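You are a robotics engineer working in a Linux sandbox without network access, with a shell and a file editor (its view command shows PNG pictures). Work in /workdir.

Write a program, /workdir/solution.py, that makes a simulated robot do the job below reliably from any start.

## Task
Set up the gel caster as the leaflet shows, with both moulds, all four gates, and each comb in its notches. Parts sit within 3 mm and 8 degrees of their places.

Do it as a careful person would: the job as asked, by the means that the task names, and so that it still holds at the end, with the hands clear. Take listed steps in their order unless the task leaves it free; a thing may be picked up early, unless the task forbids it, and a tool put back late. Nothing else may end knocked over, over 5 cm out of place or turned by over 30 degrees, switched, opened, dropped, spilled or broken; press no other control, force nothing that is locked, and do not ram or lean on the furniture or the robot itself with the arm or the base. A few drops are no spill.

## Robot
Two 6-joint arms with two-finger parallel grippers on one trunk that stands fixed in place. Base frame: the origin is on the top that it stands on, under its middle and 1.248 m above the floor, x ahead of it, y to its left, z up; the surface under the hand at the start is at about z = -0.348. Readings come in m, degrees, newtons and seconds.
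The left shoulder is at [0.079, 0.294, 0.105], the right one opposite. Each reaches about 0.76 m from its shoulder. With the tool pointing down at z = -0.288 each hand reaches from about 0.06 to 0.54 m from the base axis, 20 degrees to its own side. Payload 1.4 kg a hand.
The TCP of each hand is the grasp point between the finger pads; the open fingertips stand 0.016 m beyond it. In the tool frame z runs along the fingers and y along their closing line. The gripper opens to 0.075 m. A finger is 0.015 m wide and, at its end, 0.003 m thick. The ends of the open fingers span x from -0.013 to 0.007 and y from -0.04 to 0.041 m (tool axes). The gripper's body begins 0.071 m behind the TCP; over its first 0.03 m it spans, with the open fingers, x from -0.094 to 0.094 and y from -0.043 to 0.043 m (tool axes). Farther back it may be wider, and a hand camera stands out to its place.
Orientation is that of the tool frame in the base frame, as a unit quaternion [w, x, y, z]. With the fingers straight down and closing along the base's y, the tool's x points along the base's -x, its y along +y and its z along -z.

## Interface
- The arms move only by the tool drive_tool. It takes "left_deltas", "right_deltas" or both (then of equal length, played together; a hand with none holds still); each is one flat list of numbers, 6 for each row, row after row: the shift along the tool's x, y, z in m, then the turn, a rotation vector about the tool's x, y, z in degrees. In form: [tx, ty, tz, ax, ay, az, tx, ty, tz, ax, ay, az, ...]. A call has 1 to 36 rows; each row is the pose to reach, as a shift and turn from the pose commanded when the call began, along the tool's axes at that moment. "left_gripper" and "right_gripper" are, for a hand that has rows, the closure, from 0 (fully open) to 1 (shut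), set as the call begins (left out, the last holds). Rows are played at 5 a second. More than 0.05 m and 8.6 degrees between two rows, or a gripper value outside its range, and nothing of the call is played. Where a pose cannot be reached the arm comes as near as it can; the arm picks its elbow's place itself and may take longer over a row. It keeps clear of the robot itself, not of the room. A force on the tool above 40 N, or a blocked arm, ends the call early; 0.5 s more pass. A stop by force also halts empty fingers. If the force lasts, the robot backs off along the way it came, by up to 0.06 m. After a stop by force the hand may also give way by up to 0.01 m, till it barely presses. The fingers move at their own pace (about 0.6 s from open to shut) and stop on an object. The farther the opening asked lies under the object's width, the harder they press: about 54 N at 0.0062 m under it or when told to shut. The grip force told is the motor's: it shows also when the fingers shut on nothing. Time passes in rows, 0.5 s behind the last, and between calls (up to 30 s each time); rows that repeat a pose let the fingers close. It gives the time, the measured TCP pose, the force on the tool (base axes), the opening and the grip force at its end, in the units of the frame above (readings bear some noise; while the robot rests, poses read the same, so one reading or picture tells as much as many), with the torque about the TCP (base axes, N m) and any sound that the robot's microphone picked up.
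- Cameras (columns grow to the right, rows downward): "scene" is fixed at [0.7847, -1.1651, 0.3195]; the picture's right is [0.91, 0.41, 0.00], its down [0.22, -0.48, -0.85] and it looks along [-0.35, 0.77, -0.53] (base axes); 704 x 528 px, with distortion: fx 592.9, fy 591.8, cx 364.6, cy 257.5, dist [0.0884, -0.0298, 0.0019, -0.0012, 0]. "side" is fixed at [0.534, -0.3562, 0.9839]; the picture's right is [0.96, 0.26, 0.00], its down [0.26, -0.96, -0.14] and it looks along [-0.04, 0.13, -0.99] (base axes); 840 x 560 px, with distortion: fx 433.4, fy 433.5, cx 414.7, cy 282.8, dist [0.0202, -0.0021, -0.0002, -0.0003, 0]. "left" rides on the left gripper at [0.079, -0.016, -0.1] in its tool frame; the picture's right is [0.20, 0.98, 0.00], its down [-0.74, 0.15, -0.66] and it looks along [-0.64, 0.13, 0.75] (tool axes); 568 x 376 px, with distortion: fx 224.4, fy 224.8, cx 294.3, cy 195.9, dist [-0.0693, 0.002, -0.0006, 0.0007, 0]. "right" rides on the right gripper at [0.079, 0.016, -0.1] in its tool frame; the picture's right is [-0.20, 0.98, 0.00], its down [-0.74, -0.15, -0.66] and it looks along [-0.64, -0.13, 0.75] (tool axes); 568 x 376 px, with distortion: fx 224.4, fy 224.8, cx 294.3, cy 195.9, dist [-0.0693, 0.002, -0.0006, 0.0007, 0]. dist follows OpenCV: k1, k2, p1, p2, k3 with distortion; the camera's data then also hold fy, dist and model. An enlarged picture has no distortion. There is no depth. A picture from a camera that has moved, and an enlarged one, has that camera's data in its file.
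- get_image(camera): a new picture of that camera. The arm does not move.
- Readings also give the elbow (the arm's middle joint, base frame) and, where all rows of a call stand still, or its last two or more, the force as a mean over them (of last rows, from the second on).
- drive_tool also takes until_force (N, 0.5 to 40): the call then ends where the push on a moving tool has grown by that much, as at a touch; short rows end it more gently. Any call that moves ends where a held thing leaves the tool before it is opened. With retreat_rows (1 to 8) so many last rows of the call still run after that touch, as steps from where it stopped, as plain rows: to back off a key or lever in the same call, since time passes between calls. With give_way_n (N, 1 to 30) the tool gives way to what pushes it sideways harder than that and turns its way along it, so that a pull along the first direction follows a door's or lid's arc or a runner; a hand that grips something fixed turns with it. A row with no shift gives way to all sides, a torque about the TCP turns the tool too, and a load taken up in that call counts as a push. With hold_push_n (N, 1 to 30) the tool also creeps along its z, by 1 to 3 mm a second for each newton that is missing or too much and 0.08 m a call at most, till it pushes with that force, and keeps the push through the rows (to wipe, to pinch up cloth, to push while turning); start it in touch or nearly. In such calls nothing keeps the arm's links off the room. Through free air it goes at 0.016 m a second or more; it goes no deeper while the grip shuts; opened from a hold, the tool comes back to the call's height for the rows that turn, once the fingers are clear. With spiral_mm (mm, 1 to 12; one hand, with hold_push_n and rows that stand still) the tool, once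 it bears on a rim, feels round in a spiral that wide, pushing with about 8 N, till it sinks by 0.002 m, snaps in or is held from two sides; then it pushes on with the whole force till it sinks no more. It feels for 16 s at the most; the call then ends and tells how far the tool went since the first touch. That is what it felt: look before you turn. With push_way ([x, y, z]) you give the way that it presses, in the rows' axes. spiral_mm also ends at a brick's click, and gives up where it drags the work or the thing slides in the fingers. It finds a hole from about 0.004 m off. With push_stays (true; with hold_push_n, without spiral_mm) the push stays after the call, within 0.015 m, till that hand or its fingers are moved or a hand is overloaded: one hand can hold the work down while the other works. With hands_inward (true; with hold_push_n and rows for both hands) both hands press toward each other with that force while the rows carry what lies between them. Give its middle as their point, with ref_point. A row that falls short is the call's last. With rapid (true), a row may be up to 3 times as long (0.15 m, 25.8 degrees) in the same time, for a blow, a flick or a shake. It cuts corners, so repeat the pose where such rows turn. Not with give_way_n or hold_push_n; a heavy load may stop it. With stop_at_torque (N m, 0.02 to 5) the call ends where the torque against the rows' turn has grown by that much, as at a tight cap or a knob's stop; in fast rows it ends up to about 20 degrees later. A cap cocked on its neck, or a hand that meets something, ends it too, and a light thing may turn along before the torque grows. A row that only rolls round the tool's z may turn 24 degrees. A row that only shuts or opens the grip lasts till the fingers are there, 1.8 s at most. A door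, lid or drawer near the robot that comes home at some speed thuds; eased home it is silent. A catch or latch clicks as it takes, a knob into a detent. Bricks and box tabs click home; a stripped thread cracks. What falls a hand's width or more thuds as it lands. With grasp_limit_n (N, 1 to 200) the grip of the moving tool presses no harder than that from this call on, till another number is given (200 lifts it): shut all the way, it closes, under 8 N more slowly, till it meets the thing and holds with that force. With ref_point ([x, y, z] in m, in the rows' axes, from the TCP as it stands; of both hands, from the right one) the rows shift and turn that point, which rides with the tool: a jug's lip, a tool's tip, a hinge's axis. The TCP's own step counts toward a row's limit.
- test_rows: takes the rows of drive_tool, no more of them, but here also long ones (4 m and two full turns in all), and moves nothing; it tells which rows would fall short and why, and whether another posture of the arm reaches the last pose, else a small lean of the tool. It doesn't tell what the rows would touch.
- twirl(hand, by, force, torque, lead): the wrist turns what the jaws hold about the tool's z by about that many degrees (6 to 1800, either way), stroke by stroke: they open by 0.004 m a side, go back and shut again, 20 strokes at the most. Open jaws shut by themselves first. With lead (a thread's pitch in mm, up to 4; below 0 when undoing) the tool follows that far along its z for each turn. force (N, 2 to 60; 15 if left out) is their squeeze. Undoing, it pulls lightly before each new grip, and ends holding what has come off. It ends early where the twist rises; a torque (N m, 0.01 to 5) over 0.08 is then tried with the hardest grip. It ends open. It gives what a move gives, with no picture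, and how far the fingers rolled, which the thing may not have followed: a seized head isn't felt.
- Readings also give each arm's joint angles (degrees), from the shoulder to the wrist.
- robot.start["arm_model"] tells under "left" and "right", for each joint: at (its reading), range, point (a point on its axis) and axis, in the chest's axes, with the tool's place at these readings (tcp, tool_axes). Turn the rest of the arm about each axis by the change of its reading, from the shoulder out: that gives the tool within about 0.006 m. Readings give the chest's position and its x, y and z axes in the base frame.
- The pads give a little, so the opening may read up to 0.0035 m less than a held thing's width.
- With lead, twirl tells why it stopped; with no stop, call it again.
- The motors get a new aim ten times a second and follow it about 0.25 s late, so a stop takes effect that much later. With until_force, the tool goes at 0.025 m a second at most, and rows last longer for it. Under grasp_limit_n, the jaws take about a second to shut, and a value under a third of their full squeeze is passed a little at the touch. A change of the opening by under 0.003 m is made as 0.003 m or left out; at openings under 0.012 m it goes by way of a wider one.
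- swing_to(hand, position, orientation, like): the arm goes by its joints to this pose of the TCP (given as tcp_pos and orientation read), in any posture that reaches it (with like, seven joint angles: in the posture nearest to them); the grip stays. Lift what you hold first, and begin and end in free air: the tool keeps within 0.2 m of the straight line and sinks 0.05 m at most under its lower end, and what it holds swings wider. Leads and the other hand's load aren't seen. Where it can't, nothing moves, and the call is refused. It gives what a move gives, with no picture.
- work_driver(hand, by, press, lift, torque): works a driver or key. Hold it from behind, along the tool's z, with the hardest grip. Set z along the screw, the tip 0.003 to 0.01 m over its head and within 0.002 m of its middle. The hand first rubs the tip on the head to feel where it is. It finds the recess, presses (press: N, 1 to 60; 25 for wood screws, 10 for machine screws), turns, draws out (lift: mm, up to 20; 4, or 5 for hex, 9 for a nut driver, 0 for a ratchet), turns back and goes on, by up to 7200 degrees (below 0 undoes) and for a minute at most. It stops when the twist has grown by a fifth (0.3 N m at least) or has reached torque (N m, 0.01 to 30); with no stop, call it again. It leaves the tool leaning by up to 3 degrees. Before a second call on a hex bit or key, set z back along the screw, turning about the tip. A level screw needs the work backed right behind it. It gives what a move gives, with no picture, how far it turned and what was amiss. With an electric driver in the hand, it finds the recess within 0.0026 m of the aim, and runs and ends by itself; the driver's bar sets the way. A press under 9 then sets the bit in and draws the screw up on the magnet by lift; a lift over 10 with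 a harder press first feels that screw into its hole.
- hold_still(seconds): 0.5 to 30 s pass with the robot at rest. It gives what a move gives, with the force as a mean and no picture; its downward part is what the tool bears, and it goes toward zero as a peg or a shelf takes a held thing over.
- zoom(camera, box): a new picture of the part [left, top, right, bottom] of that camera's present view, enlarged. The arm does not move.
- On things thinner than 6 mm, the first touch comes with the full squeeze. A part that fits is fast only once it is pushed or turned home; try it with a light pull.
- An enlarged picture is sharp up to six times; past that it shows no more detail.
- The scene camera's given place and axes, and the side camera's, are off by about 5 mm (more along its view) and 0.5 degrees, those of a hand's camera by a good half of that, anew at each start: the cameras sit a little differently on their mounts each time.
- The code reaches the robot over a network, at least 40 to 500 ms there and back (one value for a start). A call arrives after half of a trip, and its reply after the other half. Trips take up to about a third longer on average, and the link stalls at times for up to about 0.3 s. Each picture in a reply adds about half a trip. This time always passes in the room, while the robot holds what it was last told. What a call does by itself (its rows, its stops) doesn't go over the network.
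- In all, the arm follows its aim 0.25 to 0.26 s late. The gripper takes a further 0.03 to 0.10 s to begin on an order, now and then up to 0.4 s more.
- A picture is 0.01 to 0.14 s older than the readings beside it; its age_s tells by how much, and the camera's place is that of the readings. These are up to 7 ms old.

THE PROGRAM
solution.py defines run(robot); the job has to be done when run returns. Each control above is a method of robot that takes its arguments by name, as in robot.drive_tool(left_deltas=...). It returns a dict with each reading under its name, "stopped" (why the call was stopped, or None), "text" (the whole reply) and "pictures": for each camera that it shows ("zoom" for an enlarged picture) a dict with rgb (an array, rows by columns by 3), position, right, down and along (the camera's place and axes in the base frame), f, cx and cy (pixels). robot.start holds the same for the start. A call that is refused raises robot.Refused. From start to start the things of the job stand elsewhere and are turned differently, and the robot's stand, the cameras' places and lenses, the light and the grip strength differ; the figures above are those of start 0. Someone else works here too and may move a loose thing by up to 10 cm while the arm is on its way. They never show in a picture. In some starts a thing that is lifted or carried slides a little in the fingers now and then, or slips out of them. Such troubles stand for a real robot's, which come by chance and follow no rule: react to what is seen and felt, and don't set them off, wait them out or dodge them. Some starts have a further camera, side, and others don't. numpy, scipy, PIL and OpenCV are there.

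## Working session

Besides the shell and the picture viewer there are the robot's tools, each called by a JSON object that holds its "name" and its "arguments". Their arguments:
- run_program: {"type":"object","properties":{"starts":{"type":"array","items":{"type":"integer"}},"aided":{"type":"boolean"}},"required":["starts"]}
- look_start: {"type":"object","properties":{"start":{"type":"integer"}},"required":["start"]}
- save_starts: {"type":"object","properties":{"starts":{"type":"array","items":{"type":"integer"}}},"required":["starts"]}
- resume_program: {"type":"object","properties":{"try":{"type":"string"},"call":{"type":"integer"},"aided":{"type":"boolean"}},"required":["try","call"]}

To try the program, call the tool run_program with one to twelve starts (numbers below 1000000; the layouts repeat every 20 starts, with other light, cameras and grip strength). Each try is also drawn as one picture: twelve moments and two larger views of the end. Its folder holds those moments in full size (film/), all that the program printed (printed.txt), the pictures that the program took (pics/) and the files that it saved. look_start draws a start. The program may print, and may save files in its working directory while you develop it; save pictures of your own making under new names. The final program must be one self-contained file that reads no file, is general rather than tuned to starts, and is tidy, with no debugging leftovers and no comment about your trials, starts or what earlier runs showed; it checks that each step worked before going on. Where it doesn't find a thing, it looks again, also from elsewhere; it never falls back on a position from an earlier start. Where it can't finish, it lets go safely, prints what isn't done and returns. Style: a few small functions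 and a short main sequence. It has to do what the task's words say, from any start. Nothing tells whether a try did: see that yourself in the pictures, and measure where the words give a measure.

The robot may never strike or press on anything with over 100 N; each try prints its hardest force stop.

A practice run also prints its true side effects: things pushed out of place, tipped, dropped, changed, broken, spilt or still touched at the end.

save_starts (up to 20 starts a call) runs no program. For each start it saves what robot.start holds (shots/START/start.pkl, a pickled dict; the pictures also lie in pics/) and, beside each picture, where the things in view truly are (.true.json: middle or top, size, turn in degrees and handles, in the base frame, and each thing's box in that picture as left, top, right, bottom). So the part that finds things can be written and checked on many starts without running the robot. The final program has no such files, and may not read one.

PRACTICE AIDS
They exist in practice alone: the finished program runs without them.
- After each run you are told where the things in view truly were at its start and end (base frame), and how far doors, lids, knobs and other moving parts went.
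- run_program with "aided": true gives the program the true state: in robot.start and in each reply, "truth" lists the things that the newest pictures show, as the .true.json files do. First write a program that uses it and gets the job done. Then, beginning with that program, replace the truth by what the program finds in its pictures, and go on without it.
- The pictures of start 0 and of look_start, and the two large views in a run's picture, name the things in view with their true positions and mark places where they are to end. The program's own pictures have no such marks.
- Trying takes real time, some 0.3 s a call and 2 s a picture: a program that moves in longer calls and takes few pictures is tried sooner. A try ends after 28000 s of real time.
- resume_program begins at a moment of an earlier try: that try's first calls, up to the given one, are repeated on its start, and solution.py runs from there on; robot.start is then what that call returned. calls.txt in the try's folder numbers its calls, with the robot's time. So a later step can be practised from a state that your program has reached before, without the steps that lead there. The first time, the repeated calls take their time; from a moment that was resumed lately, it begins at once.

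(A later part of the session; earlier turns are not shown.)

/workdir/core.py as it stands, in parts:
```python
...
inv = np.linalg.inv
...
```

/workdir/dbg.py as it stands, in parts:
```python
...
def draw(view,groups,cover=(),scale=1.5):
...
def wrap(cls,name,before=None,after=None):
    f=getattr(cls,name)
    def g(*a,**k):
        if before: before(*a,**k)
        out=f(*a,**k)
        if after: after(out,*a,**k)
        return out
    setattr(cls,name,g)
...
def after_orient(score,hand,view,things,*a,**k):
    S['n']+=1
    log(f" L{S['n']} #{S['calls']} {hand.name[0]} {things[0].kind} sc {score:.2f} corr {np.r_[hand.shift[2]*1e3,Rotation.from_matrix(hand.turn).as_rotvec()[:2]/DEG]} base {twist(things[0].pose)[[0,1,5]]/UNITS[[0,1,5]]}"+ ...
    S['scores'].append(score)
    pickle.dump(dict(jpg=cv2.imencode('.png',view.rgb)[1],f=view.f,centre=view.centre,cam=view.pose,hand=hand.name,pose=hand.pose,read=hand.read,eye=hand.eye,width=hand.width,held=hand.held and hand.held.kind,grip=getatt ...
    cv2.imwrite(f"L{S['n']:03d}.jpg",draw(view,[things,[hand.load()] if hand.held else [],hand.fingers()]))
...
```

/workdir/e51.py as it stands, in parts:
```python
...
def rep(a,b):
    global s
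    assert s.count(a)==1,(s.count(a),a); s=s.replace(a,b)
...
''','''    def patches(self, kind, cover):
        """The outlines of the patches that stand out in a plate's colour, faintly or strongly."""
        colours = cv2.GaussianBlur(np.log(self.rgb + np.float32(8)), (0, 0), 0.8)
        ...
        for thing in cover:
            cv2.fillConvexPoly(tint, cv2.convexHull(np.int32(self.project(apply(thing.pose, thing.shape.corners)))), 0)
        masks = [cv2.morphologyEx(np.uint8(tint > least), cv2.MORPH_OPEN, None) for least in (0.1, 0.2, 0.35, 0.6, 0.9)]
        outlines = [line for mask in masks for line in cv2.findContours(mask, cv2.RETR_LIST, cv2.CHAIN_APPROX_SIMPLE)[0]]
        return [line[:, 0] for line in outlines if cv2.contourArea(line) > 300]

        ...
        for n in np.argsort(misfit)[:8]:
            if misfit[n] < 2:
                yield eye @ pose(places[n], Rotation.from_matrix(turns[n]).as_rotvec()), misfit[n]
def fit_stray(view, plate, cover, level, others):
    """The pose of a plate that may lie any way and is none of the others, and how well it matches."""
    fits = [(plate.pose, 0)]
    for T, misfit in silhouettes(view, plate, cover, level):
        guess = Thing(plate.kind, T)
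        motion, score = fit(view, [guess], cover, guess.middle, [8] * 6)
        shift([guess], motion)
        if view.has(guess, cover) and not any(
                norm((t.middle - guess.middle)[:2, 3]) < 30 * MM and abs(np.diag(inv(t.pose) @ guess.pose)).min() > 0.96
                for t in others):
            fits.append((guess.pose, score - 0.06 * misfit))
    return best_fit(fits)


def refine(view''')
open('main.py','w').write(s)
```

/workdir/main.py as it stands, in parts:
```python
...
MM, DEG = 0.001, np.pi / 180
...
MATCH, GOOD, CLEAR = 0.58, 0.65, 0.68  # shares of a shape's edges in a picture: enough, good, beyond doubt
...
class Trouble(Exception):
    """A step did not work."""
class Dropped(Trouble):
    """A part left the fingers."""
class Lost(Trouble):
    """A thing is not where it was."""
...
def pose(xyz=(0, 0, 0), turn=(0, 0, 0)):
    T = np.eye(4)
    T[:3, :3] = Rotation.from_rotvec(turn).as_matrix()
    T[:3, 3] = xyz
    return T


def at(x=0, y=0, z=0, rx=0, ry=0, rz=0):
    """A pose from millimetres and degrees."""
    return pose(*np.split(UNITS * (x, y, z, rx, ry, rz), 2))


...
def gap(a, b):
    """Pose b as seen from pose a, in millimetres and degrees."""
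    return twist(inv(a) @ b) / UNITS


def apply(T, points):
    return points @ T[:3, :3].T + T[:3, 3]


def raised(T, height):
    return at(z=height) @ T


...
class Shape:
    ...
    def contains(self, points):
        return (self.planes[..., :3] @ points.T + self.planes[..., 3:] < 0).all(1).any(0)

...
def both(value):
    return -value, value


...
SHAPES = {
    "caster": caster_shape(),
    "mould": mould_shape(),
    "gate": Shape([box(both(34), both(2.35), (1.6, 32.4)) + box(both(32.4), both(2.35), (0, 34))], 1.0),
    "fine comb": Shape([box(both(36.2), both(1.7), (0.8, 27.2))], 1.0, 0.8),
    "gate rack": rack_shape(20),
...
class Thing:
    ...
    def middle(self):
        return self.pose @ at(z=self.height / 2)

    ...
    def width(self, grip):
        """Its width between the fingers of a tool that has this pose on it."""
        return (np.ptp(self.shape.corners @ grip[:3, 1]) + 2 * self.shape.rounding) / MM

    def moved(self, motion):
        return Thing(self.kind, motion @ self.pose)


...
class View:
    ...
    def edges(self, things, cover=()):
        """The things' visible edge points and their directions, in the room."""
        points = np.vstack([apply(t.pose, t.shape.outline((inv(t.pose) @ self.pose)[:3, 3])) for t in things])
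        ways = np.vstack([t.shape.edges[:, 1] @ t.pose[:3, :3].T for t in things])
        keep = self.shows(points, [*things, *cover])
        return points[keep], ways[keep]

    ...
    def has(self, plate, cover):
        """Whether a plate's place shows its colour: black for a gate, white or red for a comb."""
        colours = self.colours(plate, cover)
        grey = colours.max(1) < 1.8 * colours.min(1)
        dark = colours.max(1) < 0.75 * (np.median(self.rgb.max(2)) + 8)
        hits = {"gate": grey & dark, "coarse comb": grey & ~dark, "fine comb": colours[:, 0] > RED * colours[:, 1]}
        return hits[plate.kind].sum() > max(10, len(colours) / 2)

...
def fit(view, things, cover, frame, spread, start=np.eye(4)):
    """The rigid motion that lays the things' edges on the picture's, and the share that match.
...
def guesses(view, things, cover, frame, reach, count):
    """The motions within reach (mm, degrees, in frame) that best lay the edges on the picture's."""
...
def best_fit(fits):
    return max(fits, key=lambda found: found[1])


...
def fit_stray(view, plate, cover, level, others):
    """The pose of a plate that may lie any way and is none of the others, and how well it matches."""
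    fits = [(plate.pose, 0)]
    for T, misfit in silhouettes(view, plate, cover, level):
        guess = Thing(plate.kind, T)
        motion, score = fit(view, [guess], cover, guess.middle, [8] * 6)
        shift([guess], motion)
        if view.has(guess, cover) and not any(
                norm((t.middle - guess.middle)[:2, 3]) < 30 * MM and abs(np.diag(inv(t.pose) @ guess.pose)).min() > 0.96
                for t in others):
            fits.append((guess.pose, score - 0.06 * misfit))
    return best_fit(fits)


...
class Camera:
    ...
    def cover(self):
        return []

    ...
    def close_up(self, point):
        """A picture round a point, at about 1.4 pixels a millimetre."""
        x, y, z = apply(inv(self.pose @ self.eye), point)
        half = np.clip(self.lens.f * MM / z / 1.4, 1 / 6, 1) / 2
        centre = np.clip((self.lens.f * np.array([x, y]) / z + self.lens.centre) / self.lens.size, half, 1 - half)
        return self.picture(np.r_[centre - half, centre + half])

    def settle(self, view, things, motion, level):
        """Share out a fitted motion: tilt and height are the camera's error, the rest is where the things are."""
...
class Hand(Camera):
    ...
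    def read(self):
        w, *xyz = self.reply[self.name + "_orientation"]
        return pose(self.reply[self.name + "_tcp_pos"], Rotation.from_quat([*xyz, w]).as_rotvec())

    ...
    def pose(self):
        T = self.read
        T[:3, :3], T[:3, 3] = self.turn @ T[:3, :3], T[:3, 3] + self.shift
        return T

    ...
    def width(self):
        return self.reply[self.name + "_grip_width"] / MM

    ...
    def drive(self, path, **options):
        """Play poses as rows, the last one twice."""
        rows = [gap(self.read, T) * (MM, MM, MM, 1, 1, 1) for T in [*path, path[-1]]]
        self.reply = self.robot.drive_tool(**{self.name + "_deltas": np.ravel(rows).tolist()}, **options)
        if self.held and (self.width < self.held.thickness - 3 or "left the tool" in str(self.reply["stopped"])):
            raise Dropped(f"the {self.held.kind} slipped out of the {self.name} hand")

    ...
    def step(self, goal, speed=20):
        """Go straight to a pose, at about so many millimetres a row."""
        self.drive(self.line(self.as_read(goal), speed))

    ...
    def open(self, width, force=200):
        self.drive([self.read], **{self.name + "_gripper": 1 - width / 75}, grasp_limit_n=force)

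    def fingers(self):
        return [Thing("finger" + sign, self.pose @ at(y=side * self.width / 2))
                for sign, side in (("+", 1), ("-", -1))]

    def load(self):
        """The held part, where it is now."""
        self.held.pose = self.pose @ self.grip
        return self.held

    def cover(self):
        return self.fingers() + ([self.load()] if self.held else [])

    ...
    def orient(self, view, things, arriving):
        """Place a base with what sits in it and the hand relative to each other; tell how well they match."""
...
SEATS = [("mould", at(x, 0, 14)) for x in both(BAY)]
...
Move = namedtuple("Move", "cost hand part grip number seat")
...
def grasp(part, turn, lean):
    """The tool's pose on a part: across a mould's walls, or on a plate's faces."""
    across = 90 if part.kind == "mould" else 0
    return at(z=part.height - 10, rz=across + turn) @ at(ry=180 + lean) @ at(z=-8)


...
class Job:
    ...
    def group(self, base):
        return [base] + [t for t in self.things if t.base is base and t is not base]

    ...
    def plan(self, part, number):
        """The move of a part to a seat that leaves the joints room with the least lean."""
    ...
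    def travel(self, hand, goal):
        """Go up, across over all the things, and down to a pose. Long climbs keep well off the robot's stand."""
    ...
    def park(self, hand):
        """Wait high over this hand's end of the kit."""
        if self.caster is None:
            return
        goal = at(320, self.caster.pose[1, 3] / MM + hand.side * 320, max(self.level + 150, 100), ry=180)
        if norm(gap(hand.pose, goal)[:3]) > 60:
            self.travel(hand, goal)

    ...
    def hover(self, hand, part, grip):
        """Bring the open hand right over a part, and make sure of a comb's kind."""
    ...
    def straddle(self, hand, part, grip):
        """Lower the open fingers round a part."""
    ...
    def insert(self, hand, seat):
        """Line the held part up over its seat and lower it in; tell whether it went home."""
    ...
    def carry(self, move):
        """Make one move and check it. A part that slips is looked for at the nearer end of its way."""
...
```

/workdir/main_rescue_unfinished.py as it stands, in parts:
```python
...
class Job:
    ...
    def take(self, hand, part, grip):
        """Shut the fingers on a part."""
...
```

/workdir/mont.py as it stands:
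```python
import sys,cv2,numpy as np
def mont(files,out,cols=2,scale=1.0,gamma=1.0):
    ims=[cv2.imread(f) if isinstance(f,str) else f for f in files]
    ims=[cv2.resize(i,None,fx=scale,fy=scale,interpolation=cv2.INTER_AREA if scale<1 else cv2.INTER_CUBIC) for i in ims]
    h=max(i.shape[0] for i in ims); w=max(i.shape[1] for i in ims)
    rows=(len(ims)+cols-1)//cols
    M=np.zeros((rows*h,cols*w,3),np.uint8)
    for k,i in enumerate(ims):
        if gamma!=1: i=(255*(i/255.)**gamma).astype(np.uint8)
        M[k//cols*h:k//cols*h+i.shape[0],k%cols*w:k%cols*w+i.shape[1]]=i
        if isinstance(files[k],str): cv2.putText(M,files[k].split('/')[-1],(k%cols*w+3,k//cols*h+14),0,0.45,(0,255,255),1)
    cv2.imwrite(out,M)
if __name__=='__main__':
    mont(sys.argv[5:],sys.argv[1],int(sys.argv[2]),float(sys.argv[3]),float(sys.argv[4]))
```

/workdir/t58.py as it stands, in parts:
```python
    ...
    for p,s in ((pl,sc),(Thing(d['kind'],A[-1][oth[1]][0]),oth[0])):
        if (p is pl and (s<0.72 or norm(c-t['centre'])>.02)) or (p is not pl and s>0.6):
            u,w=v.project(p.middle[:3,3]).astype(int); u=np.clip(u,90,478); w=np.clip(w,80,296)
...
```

View /workdir/v/e.png

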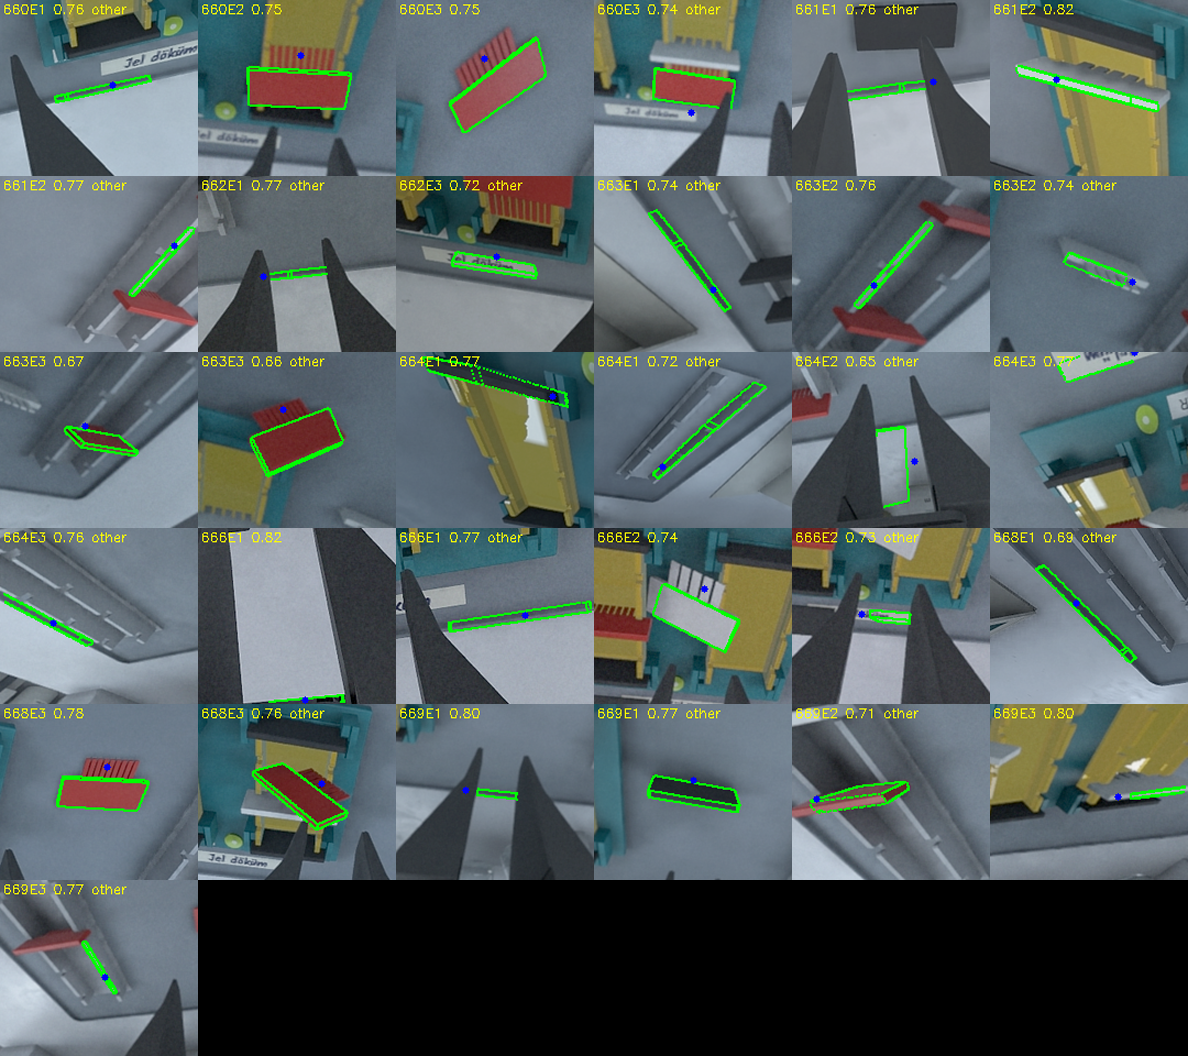

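```bash
cd /workdir && python - <<'E'
s=open('e51.py').read()
s=s.replace("thing.shape.corners)))), 0)\n","thing.shape.corners)))), 1)\n        tint[:4] = tint[-4:] = tint[:, :4] = tint[:, -4:] = 1\n")
s=s.replace("if cv2.contourArea(line) > 300]","if cv2.contourArea(line, True) < -300]")
s=s.replace("The outlines of the patches that stand out in a plate's colour, faintly or strongly.","The outlines of the patches that stand out in a plate's colour. Cut ones merge with what cuts them.")
s=s.replace("            if misfit[n] < 2:","            if misfit[n] < 2 and abs(turns[n, 2, 1]) > 0.25:")
s=s.replace("< 30 * MM and abs(np.diag(inv(t.pose) @ guess.pose)).min() > 0.96","< 35 * MM and abs(np.diag(inv(t.pose) @ guess.pose)).min() > 0.95")
open('e51.py','w').write(s)
E
python e51.py && sed -i 's/(s<0.72 or norm(c-t\[.centre.\])>.02)/s>0 and (s<0.7 or norm(c-t["centre"])>.035)/; s/p is not pl and s>0.6)/p is not pl and s>0.62)/' t58.py && python t58.py | cut -c1-90
```

```text
660/E1 gate sc 0.80 err [ 1 -8  1] tilt 90 true 91 other 0.58 2s
660/E2 fine sc 0.75 err [ -2 -24  -1] tilt 88 true 90 other 0.00 1s
660/E3 fine sc 0.75 err [ -1 -28  -7] tilt 94 true 90 other 0.00 2s
661/E1 gate sc 0.00 err [-32   7 101] tilt 5 true 90 other 0.00 0s
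661/E2 coar sc 0.76 err [-1 -4  6] tilt 38 true 37 other 0.00 1s
661/E3 fine sc 0.00 err [ 4 -4 43] tilt 4 true 36 other 0.00 0s
662/E1 gate sc 0.80 err [ 2 -3  3] tilt 2 true 0 other 0.63 1s
662/E2 fine sc 0.79 err [-1 -2  2] tilt 93 true 90 other 0.00 1s
662/E3 coar sc 0.81 err [ 0 -1  0] tilt 103 true 90 other 0.72 2s
663/E1 gate sc 0.78 err [-3  9  3] tilt 2 true 0 other 0.46 1s
663/E2 coar sc 0.74 err [-16 173 -26] tilt 49 true 180 other 0.69 1s
663/E3 fine sc 0.67 err [ 72 188  17] tilt 11 true 49 other 0.66 2s
664/E1 gate sc 0.69 err [ 83 114  83] tilt 113 true 102 other 0.49 1s
664/E2 coar sc 0.78 err [-1 -1  1] tilt 99 true 90 other 0.62 2s
664/E3 coar sc 0.70 err [  68 -160  -43] tilt 92 true 46 other 0.46 2s
666/E1 gate sc 0.00 err [-75  74  96] tilt 1 true 71 other 0.00 0s
666/E2 coar sc 0.74 err [ 22   8 -22] tilt 72 true 92 other 0.46 2s
668/E1 gate sc 0.82 err [ 3  9 -2] tilt 83 true 90 other 0.67 3s
668/E2 fine sc 0.79 err [0 1 5] tilt 90 true 90 other 0.56 2s
668/E3 fine sc 0.78 err [-10 134 -61] tilt 88 true 48 other 0.00 2s
669/E1 gate sc 0.77 err [ 2 -1  3] tilt 1 true 0 other 0.50 1s
669/E2 fine sc 0.78 err [ 4  5 -1] tilt 94 true 90 other 0.00 1s
669/E3 coar sc 0.77 err [  69 -188  -27] tilt 146 true 128 other 0.76 2s
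```

View /workdir/v/e.png

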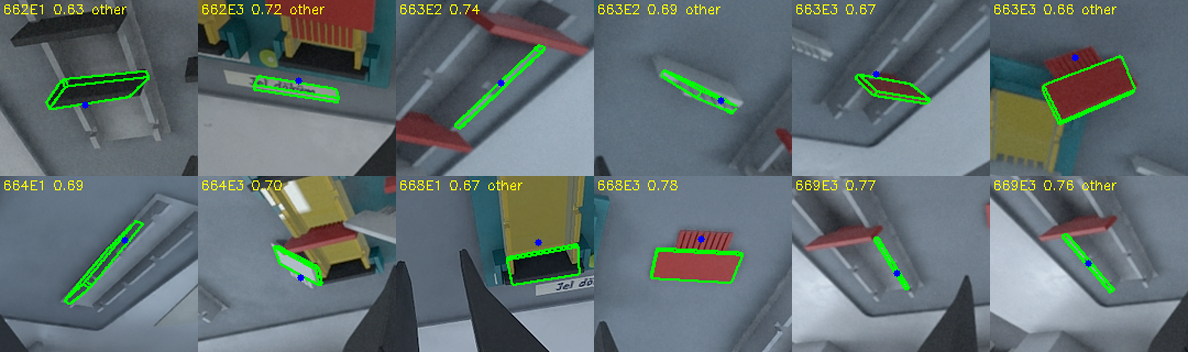

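```bash
cd /workdir && python - <<'E'
s=open('e51.py').read()
s=s.replace("[:8]:","[:12]:")
s=s.replace('''        if view.has(guess, cover) and not any(
                norm((t.middle - guess.middle)[:2, 3]) < 35 * MM and abs(np.diag(inv(t.pose) @ guess.pose)).min() > 0.95
                for t in others):
            fits.append((guess.pose, score - 0.06 * misfit))
''','''        sight = gap(guess.middle, view.pose)[:3]
        known = any(norm((t.middle - guess.middle)[:2, 3]) < 35 * MM and abs(np.diag(inv(t.pose) @ guess.pose)).min() > 0.95
                    for t in others)
        if abs(sight[1]) > 0.28 * norm(sight) and view.has(guess, cover) and not known:
            fits.append((guess.pose, score - 0.06 * misfit))
''').replace(" and abs(turns[n, 2, 1]) > 0.25","").replace("that may lie any way and is none","that may lie any way but edge-on, and is none")
s=s.replace("open('main.py','w').write(s)\n","")
s+='''
rep(\'\'\'        self.held, self.calibrated = None, False
\'\'\',\'\'\'        self.held, self.span, self.calibrated = None, 75, False
\'\'\')
rep("self.width < self.held.thickness - 3","self.width < self.span - 3")
rep(\'\'\'    def open(self, width, force=200):
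        self.drive([self.read], **{self.name + "_gripper": 1 - width / 75}, grasp_limit_n=force)
\'\'\',\'\'\'    def open(self):
        """Open a little wider than the part that this hand is at."""
        self.drive([self.read], **{self.name + "_gripper": max(0, 1 - (self.span + 18) / 75)}, grasp_limit_n=200)

    def shut(self):
        self.drive([self.read], **{self.name + "_gripper": 1}, grasp_limit_n=35 if self.span < 10 else 20)
\'\'\')
rep("return (np.ptp(self.shape.corners @ grip[:3, 1]) + 2 * self.shape.rounding) / MM","return round((np.ptp(self.shape.corners @ grip[:3, 1]) + 2 * self.shape.rounding) / MM)")
rep(\'\'\'        fits = [] if arriving else [fit(view, things, self.cover(), pose(self.pose[:3, 3]), [2] * 3 + [0.7] * 3)]
\'\'\',\'\'\'        fits = [] if arriving else [fit(view, things, self.cover(), pose(self.pose[:3, 3]), [2] * 3 + [0.7] * 3)]
\'\'\')
rep(\'\'\'    def inspect(self, view, cover):
\'\'\',\'\'\'    def follow(self, view, plate, cover, arriving):
        """Like orient, for a fallen plate: only fits count that lie on its colour."""
        frame, reach = pose(plate.middle[:3, 3]), 30 if arriving else 8
        starts = guesses(view, [plate], cover, frame, (reach, reach, reach / 2, 0, 0, reach / 4), 12 if arriving else 2)
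        fits = [fit(view, [plate], cover, frame, [reach / 2] * 3 + [reach / 6] * 3, start) for start in [np.eye(4), *starts]]
        motion, score = best_fit((motion, score * view.has(plate.moved(motion), cover) - norm(gap(frame, motion @ frame)) / 400)
                                 for motion, score in fits)
        if score > MATCH:
            self.settle(view, [plate], motion, plate.pose[2, 3] / MM)
        return score

    def inspect(self, view, cover):
\'\'\')
rep(\'\'\'def aim(part, grip, lift=0):
    """Where the tool takes a part. Half of a plate's lean is left out, so that the fingers free it from its notches."""
\'\'\',\'\'\'def edge_grasp(plate, end, turn, lean):
    """The tool's pose on a plate that lies face up: across its long edges, near one end."""
    return at(end, 0, plate.height / 2, rx=-90) @ at(rz=turn) @ at(ry=180 + lean) @ at(z=-13)


def aim(part, grip, lift=0):
    """Where the tool takes a part. Half of a plate's lean is left out, so that the fingers free it from its notches."""
    if part.stray:
        return part.pose @ grip @ at(z=-lift)
\'\'\')
rep(\'\'\'    def lookouts(self):\'\'\',\'\'\'    def other(self, hand):
        return self.hands[hand is self.hands[0]]

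    def lookouts(self):\'\'\')
rep(\'\'\'            other = self.hands[hand is self.hands[0]]
            self.travel(other, at(x, other.side * 220, 130, ry=175))
\'\'\',\'\'\'            self.travel(self.other(hand), at(x, -hand.side * 220, 130, ry=175))
\'\'\')
rep("self.park(self.hands[hand is self.hands[0]])","self.park(self.other(hand))")
rep(\'\'\'    def survey(self):\'\'\',\'\'\'    def find_stray(self, hand, plate):
        """Search from several sides round where a plate fell. Of its like poses, take the one that faces up."""
        x, y, _ = plate.middle[:3, 3] / MM
        others = [t for t in self.things if t.kind == plate.kind and t is not plate]
        base = min((t for t in self.things if t.base is t and t is not plate), key=lambda t: norm((t.pose - plate.pose)[:2, 3]))
        for ahead, aside in ((0, 0), (-60, 50), (60, -50), (-60, -50), (60, 50), (0, 100), (0, -100)):
            lookout = at(max(x + ahead, 260), y + aside * hand.side, min(self.level + 180, 130), ry=175)
            if hand.room(lookout) > 3:
                self.travel(hand, lookout)
                view = hand.close_up(np.array([x, y + aside * hand.side / 2, self.level + 20]) * MM)
                hand.orient(view, self.group(base), arriving=True)
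                T, score = fit_stray(view, plate, hand.cover(), self.level, others)
                if score > SURE:
                    T = T @ at(z=plate.height, ry=180) if plate.kind == "gate" and T[2, 2] < 0 else T
                    plate.pose = T @ at(rz=180) if T[2, 1] < 0 else T
                    return
        raise Trouble(f"a {plate.kind} has fallen and is nowhere to be seen")

    def survey(self):\'\'\')
rep("MATCH, GOOD, CLEAR = 0.58, 0.65, 0.68  # shares of a shape's edges in a picture: enough, good, beyond doubt","MATCH, GOOD, CLEAR, SURE = 0.58, 0.65, 0.68, 0.72  # shares of a shape's edges that a picture has to show")
rep("def plan(self, part, number):","def plan(self, part, number, hands=None):")
rep("itertools.product(self.hands, (0, 180), (0, 180)):","itertools.product(hands or self.hands, (0, 180), (0, 180)):")
rep(\'\'\'    def free_seats(self, stage):\'\'\',\'\'\'    def hindrance(self, hand, plate, grip):
        """How hard a grasp on a fallen plate is: for the joints, by its slant, and by what the hand would touch."""
        tool, half = aim(plate, grip), plate.width(grip) / 2 + 9
        palm = apply(tool, SHAPES["palm"].edges[:, 0])
        points = np.vstack([apply(tool @ at(y=y), SHAPES[name].edges[:, 0])
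                            for name, y in (("finger+", half), ("finger-", -half))] + 8 * [palm])
        touches = sum(t.shape.contains(apply(inv(t.pose), points)).sum() for t in self.things if t is not plate)
        room = min(hand.room(T) for T in (tool, raised(tool, 60), aim(plate, grip, 55)))
        return (5 * max(0, 14 - room) + 3 * max(0, self.level + 35 - palm[:, 2].min() / MM)
                + 100 * (1 + tool[2, 2]) + touches / 2)

    def plan_stray(self, plate):
        """The easiest move of a fallen plate: by its faces straight to a seat, or by its edges to the other hand."""
        moves = []
        for hand, turn in itertools.product(self.hands, (0, 180)):
            for lean in range(-40, 11, 10):
                grip = grasp(plate, turn, lean)
                hindrance = self.hindrance(hand, plate, grip) + abs(lean + 15) / 2
                for number, flip in itertools.product(self.free_seats(plate.kind), (0, 180)):
                    seat = SEATS[number][1] @ at(rz=flip)
                    room = min(hand.room(raised(self.caster.pose @ seat @ grip, lift)) for lift in (-12, 60))
                    moves.append(Move(hindrance + 5 * max(0, 14 - room), hand, plate, grip, number, seat))
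            onward = self.plan_offer(hand, plate, edge_grasp(plate, 0, turn, 0))[1].cost
            for end, lean in itertools.product(both(30), (-15, 0, 15)):
                grip = edge_grasp(plate, end, turn, lean)
                moves.append(Move(self.hindrance(hand, plate, grip) + abs(lean) + onward + 20, hand, plate, grip, None, None))
        return min(moves, key=cost)

    def plan_offer(self, giver, plate, grip):
        """The pose in which one hand holds a plate out, and the other hand's move from there."""
        side, options = giver.side, []
        for yaw, pitch in itertools.product((20, 35, 50), (-20, 0, 20)):
            offer = (at(310, 0, min(self.level + 200, 135), rz=yaw * side) @ at(ry=pitch)
                     @ at(rx=35 * side) @ at(rz=90 - 90 * side))
            strain = 5 * max(0, 18 - giver.room(offer @ grip))
            for number in self.free_seats(plate.kind):
                move = self.plan(Thing(plate.kind, offer), number, [self.other(giver)])
                options.append((offer, move._replace(cost=move.cost + strain, part=plate)))
        return min(options, key=lambda option: option[1].cost)

    def free_seats(self, stage):\'\'\')
rep(\'\'\'        strays = [move for move in moves if move.part.handled]
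        if strays:
            best = strays[0]
\'\'\',\'\'\'        again = [move for move in moves if move.part.handled]
        if again:
            best = self.plan_stray(again[0].part) if again[0].part.stray else again[0]
\'\'\')
rep("        if best.cost > 110:","        if best.cost > (160 if best.part.stray else 110):")
rep(\'\'\'        if hand.orient(view, things, arriving) < MATCH:
            raise Lost(base)
\'\'\',\'\'\'        cover = hand.cover() + self.other(hand).fingers()
        if (hand.follow(view, base, hand.cover(), arriving) if base.stray else hand.orient(view, things, arriving)) < MATCH:
            raise Lost(base)
\'\'\'.split("\\n",1)[1])
rep(\'\'\'        hand.open(part.opening)
        self.travel(hand, aim(part, grip, 55))
\'\'\',\'\'\'        hand.span = part.width(grip)
        hand.open()
        self.travel(hand, aim(part, grip, 55))
\'\'\')
rep(\'\'\'    def pick(self, hand, part, grip):
        self.hover(hand, part, grip)
        self.straddle(hand, part, grip)
        base = part.base
        hand.open(0, 20 if part.kind == "mould" else 35)
        if abs(hand.width - part.thickness) > 3:
            hand.open(part.opening)
            raise Lost(base)
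        before = hand.pose
        x, _, z, _, ry, _ = gap(part.pose @ grip, before)
        hand.grip = hand.taken = inv(grip @ at(x, 0, z, 0, ry, 0))
        hand.held, hand.origin = part, (base, part.pose)
        part.base, part.handled = None, True
        self.seated = {n: other for n, other in self.seated.items() if other is not part}
        hand.step(raised(before, 30), 8)
\'\'\',\'\'\'    def take(self, hand, part, grip):
        """Shut the fingers on a part. A fallen plate is a poor landmark, so the hand forgets what it made of that."""
        self.hover(hand, part, grip)
        self.straddle(hand, part, grip)
        hand.shut()
        if abs(hand.width - hand.span) > 3:
            hand.open()
            raise Lost(part.base)
        x, _, z, _, ry, _ = gap(part.pose @ grip, hand.pose)
        hand.held, hand.grip = part, inv(grip @ at(x, 0, z, 0, ry, 0))
        if part.stray:
            hand.pose = hand.read
        hand.taken, hand.origin = hand.grip, (part.base, hand.load().pose if part.stray else part.pose)
        part.base, part.handled = None, True
        self.seated = {n: other for n, other in self.seated.items() if other is not part}

    def pick(self, hand, part, grip):
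        """Take a part and lift it clear of its base."""
        self.park(self.other(hand))
        self.take(hand, part, grip)
        base, before = hand.origin[0], hand.pose
        hand.step(raised(before, 30), 8)
\'\'\')
rep(\'\'\'                self.park(self.other(hand))
                self.pick(hand, part, grip)
\'\'\',\'\'\'                self.pick(hand, part, grip)
\'\'\')
rep(\'\'\'        part, hand.held = hand.held, None
        part.base, part.pose = base, where
\'\'\',\'\'\'        part, hand.held = hand.load(), None
        last, part.base, part.pose = part.pose, base, where
\'\'\')
rep(\'\'\'        if part.kind != "mould":
            raise Trouble(f"a {part.kind} has fallen over")
        part.base = part
        raise Lost(part)
\'\'\',\'\'\'        part.base, part.pose = part, last
        raise Lost(part)

    def hand_over(self, move):
        """Lift a fallen plate by its edges and let the other hand take it by its faces; give that hand's move."""
        _, giver, plate, grip, _, _ = move
        offer, move = self.plan_offer(giver, plate, grip)
        taker = move.hand
        try:
            self.pick(giver, plate, grip)
            self.travel(giver, offer @ inv(giver.grip))
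        except Dropped:
            plate.base, plate.pose, giver.held = plate, giver.load().pose, None
            raise Lost(plate)
        for _ in range(3):
            plate.base, plate.pose, taker.pose = plate, giver.load().pose, taker.read
            try:
                self.take(taker, plate, at(x=-5 * np.sign(grip[0, 3])) @ move.grip)
                break
            except Lost:
                taker.step(taker.pose @ at(z=-40), 8)
        else:
            raise Trouble(f"the {plate.kind} does not pass from hand to hand")
        giver.held, taker.origin = None, (self.caster, self.caster.pose @ move.seat)
        giver.open()
        giver.step(giver.pose @ at(z=-70), 10)
        self.park(giver)
        return move
\'\'\')
rep(\'\'\'        x, y, _ = base.pose[:3, 3] / MM
        self.travel(hand, at(np.clip\'\'\',\'\'\'        if base.stray:
            return self.find_stray(hand, base)
        x, y, _ = base.pose[:3, 3] / MM
        self.travel(hand, at(np.clip\'\'\')
rep(\'\'\'            try:
                self.carry(move)
\'\'\',\'\'\'            try:
                if move.seat is None:
                    move = self.hand_over(move)
                self.carry(move)
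\'\'\')
s=s.replace("hand.open(part.opening)","hand.open()")
open('main.py','w').write(s)
'''
open('e51.py','w').write(s)
E
python e51.py && grep -n "opening\|thickness" main.py; wc -l main.py
cat > inj7.py <<'E'
"""dev only: drop plates on purpose somewhere on their way, and watch the recovery"""
import os, pickle, dbg, main as m
from main import *
def go(robot,which=None,lo=0.1):
    s=int(os.getcwd().split('start')[1]); rng=np.random.default_rng(s); count={}; S=dbg.S
    which=which or [(1,5,6,8),(2,5,6,7),(3,5,7,8),(4,6,7,8)][s%4]
    place=m.Job.place
    def p(job,hand,seat):
        part=hand.held
        if part.kind!='mould': count[part]=count.get(part,0)+1
        if count.get(part)==1 and len(count) in which:
            goal=raised(job.caster.pose@seat,50)@inv(hand.grip); u=rng.uniform(lo,1)**.5
            T=hand.pose@at(*gap(hand.pose,goal)*u); T[2,3]=(job.level+115)*MM
            job.travel(hand,T@at(rx=rng.normal()*1.5,ry=rng.normal()*4))
            hand.held=None; hand.open(); hand.held=part; dbg.say('INJECT',part.kind,'#',S['calls']); raise Dropped('injected')
        return place(job,hand,seat)
    m.Job.place=p
    def stray(o,view,plate,cover,level,others):
        S['f']=S.get('f',0)+1; dbg.log(f" F{S['f']} sc {o[1]:.2f}")
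        pickle.dump(dict(view=view,kind=plate.kind,last=plate.pose,cover=[(t.kind,t.pose) for t in cover],level=level,others=[t.pose for t in others]),open(f"F{S['f']:02d}.pkl",'wb'))
        cv2.imwrite(f"F{S['f']:02d}.jpg",dbg.draw(view,[others,[Thing(plate.kind,o[0])]],cover,1))
    dbg.wrap(m,'fit_stray',after=stray)
    dbg.wrap(m.Hand,'follow',after=lambda sc,hand,view,plate,*a:dbg.after_orient(sc,hand,view,[plate]))
    dbg.wrap(m.Job,'plan_stray',after=lambda mv,job,p:dbg.say(f" F{S['f']} L{S['n']} plan %.0f"%mv.cost,mv.hand.name,'edges' if mv.seat is None else 'faces','at',gap(job.caster.pose,p.middle)[:3].astype(int),'up',p.pose[2,:3].round(2).tolist()))
    dbg.wrap(m.Job,'take',before=lambda job,hand,part,grip:(S.update(goal=(part.base,inv(part.base.pose)@part.pose),aim=(part,grip)),part.stray and dbg.log('TAKE',hand.name,part.kind)))
    dbg.wrap(m.Job,'hand_over',after=lambda *a:dbg.say(' PASSED #',S['calls']))
    dbg.go(robot)
E
cat > solution.py <<'E'
import sys; sys.path.insert(0,'/workdir')
import inj7, main
def run(robot):
    fill=main.Job.fill
    main.Job.fill=lambda job,stage: stage=='comb' or fill(job,stage)
    inj7.go(robot,(1,2,3),0.05)
E
```

```text
1188 main.py
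```

{"name": "run_program", "arguments": {"starts": [680,689]}}

```text
start 680: the program ran to its end; ended at 900 s after 295 calls; force stops 0; side effects: none; picture: runs/037_start680/film.png
truly, at the start (base frame, m): gel mould middle [0.353, -0.155, -0.329], turned 90.0 degrees; casting gate middle [0.409, -0.28, -0.316], turned 90.0 degrees; coarse comb middle [0.409, 0.36, -0.315], turned 90.0 degrees; casting gate middle [0.365, -0.28, -0.316], turned 90.0 degrees; fine comb middle [0.365, 0.36, -0.315], turned 90.0 degrees; gel mould middle [0.353, 0.235, -0.329], turned 90.0 degrees; casting gate middle [0.321, -0.28, -0.316], turned 90.0 degrees; fine comb middle [0.277, 0.36, -0.315], turned 90.0 degrees; casting gate middle [0.277, -0.28, -0.316], turned 90.0 degrees; coarse comb middle [0.321, 0.36, -0.315], turned 90.0 degrees; foil cap middle [0.035, -0.225, -0.182], turned -85.0 degrees
truly, at the end (base frame, m): gel mould middle [0.353, -0.017, -0.315], turned 90.0 degrees; casting gate middle [0.409, -0.28, -0.316], turned 90.0 degrees; coarse comb middle [0.409, 0.36, -0.315], turned 90.0 degrees; casting gate middle [0.365, -0.28, -0.316], turned 90.0 degrees; fine comb middle [0.365, 0.36, -0.315], turned 90.0 degrees; gel mould middle [0.353, 0.096, -0.315], turned 90.0 degrees; casting gate middle [0.365, 0.036, -0.311], turned 90.0 degrees; fine comb middle [0.277, 0.36, -0.315], turned 90.0 degrees; casting gate middle [0.299, -0.015, -0.31], turned 90.0 degrees; coarse comb middle [0.321, 0.36, -0.315], turned 90.0 degrees; foil cap middle [0.035, -0.225, -0.182], turned -85.0 degrees; remote control middle [-0.02, -0.515, 0.01], turned -98.0 degrees; comb holder middle [0.343, 0.36, -0.328], turned 90.0 degrees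; gate holder middle [0.343, -0.28, -0.334], turned 90.0 degrees
truly, parts that move: film box flap turns from 0 (shut) to 120 (open) degrees: 16 at the start, 16 to 16 on the way, 16 at the end; rear unit fourth drawer slides from 0 (shut) to 300 (open) mm: 0 at the start, 0 to 0 on the way, 0 at the end
INJECT gate # 106
 F1 L29 plan 30 right edges at [-204   64    2] up [-0.03, 0.99, 0.12]
 PASSED # 153
INJECT gate # 188
 F2 L57 plan 57 left edges at [ -4 -12  29] up [-0.46, 0.89, 0.02]
 F3 L60 plan 52 left edges at [ -4 -13  29] up [-0.46, 0.89, 0.02]
 F4 L65 plan 53 left edges at [ -4 -12  28] up [-0.46, 0.88, 0.05]
 F5 L69 plan 53 left edges at [ -4 -12  30] up [-0.47, 0.88, 0.03]
 F6 L74 plan 53 left edges at [ -4 -12  28] up [-0.46, 0.89, 0.05]
 F7 L79 plan 52 left edges at [ -4 -12  29] up [-0.47, 0.88, 0.07]
 F8 L83 plan 54 left edges at [ -4 -12  29] up [-0.46, 0.88, 0.05]
 F9 L86 plan 56 left edges at [ -4 -13  28] up [-0.46, 0.89, 0.04]
 F10 L92 plan 53 left edges at [ -4 -13  28] up [-0.46, 0.89, 0.06]
Stopped: the gates keep going astray.
Not in place: gate, gate, gate, coarse comb, fine comb, fine comb, coarse comb
notes ['#111 find gate', '#193 find gate', '#201 find gate', '#213 find gate', '#223 find gate', '#235 find gate', '#247 find gate', '#257 find gate']
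looks 97 min score 0.40 median 0.70 real 1227 cpu 533

start 689: the program ran to its end; ended at 642 s after 291 calls; force stops 0; side effects: none; picture: runs/037_start689/film.png
truly, at the start (base frame, m): gel mould middle [0.297, 0.205, 0.019], turned -90.0 degrees; casting gate middle [0.241, 0.33, 0.032], turned -90.0 degrees; coarse comb middle [0.241, -0.31, 0.033], turned -90.0 degrees; casting gate middle [0.285, 0.33, 0.032], turned -90.0 degrees; fine comb middle [0.285, -0.31, 0.033], turned -90.0 degrees; gel mould middle [0.297, -0.185, 0.019], turned -90.0 degrees; casting gate middle [0.329, 0.33, 0.032], turned -90.0 degrees; fine comb middle [0.373, -0.31, 0.033], turned -90.0 degrees; casting gate middle [0.373, 0.33, 0.032], turned -90.0 degrees; coarse comb middle [0.329, -0.31, 0.033], turned -90.0 degrees; comb holder middle [0.307, -0.31, 0.02], turned -90.0 degrees; gate holder middle [0.307, 0.33, 0.014], turned -90.0 degrees; foil cap middle [0.615, 0.275, 0.166], turned 95.0 degrees; gel caster middle [0.288, 0.01, 0.023], turned -90.0 degrees; gel kit tray middle [0.307, 0.01, 0.006], turned -90.0 degrees; conical flask middle [0.615, 0.275, 0.088], turned 95.0 degrees
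truly, at the end (base frame, m): gel mould middle [0.297, 0.066, 0.033], turned -90.0 degrees; casting gate middle [0.244, 0.33, 0.032], turned -90.0 degrees; coarse comb middle [0.241, -0.31, 0.033], turned -90.0 degrees; casting gate middle [0.244, -0.046, 0.038], turned -90.0 degrees; fine comb middle [0.285, -0.31, 0.033], turned -90.0 degrees; gel mould middle [0.297, -0.046, 0.033], turned -90.0 degrees; casting gate middle [0.35, 0.066, 0.038], turned -90.0 degrees; fine comb middle [0.373, -0.31, 0.033], turned -90.0 degrees; casting gate middle [0.358, 0.06, 0.048], turned -90.0 degrees; coarse comb middle [0.329, -0.31, 0.033], turned -90.0 degrees; comb holder middle [0.307, -0.31, 0.02], turned -90.0 degrees; gate holder middle [0.31, 0.33, 0.014], turned -90.0 degrees; foil cap middle [0.615, 0.275, 0.166], turned 95.0 degrees; conical flask middle [0.615, 0.275, 0.088], turned 95.0 degrees; gel caster middle [0.288, 0.01, 0.023], turned -90.0 degrees; gel kit tray middle [0.307, 0.01, 0.006], turned -90.0 degrees
truly, parts that move: film box flap turns from 0 (shut) to 120 (open) degrees: 16 at the start, 16 to 16 on the way, 16 at the end
INJECT gate # 107
 F1 L26 plan 30 left edges at [-158   37    0] up [0.04, 0.99, 0.12]
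 PASSED # 143
INJECT gate # 178
 F2 L50 plan 35 left edges at [-207    4    0] up [0.02, 0.99, 0.11]
 PASSED # 214
 F3 L62 plan 74 right edges at [63 60 18] up [-0.2, 0.98, 0.06]
 PASSED # 247
INJECT gate # 279
Stopped: a gate has fallen and is nowhere to be seen.
Not in place: gate, gate, coarse comb, fine comb, fine comb, coarse comb
notes ['#107 heard: thud', '#112 find gate', '#183 find gate', '#215 stopped in row 13 (right hand): the held thing left the', '#220 find gate', 'refined caster 0.68>0.75', '#284 find gate']
looks 84 min score 0.00 median 0.75 real 900 cpu 337
```

```bash
cd /workdir && ls -t | head -30 && cat solution.py | head -30 && wc -l main.py main_v9.py inj7.py
```

```text
__pycache__
runs
solution.py
inj7.py
main.py
e51.py
t58.py
t57.py
t56.py
v
t55.py
inj6.py
main_v9.py
inj5.py
t54.py
t53.py
e50.py
main_rescue_unfinished.py
t52.py
t51.py
t50.py
inj4.py
e44.py
dbg.py
inj3.py
main_v8.py
t42.py
t41.py
t40.py
inj2.py
import sys; sys.path.insert(0,'/workdir')
import inj7, main
def run(robot):
    fill=main.Job.fill
    main.Job.fill=lambda job,stage: stage=='comb' or fill(job,stage)
    inj7.go(robot,(1,2,3),0.05)
  1188 main.py
  1009 main_v9.py
    27 inj7.py
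  2224 total
```

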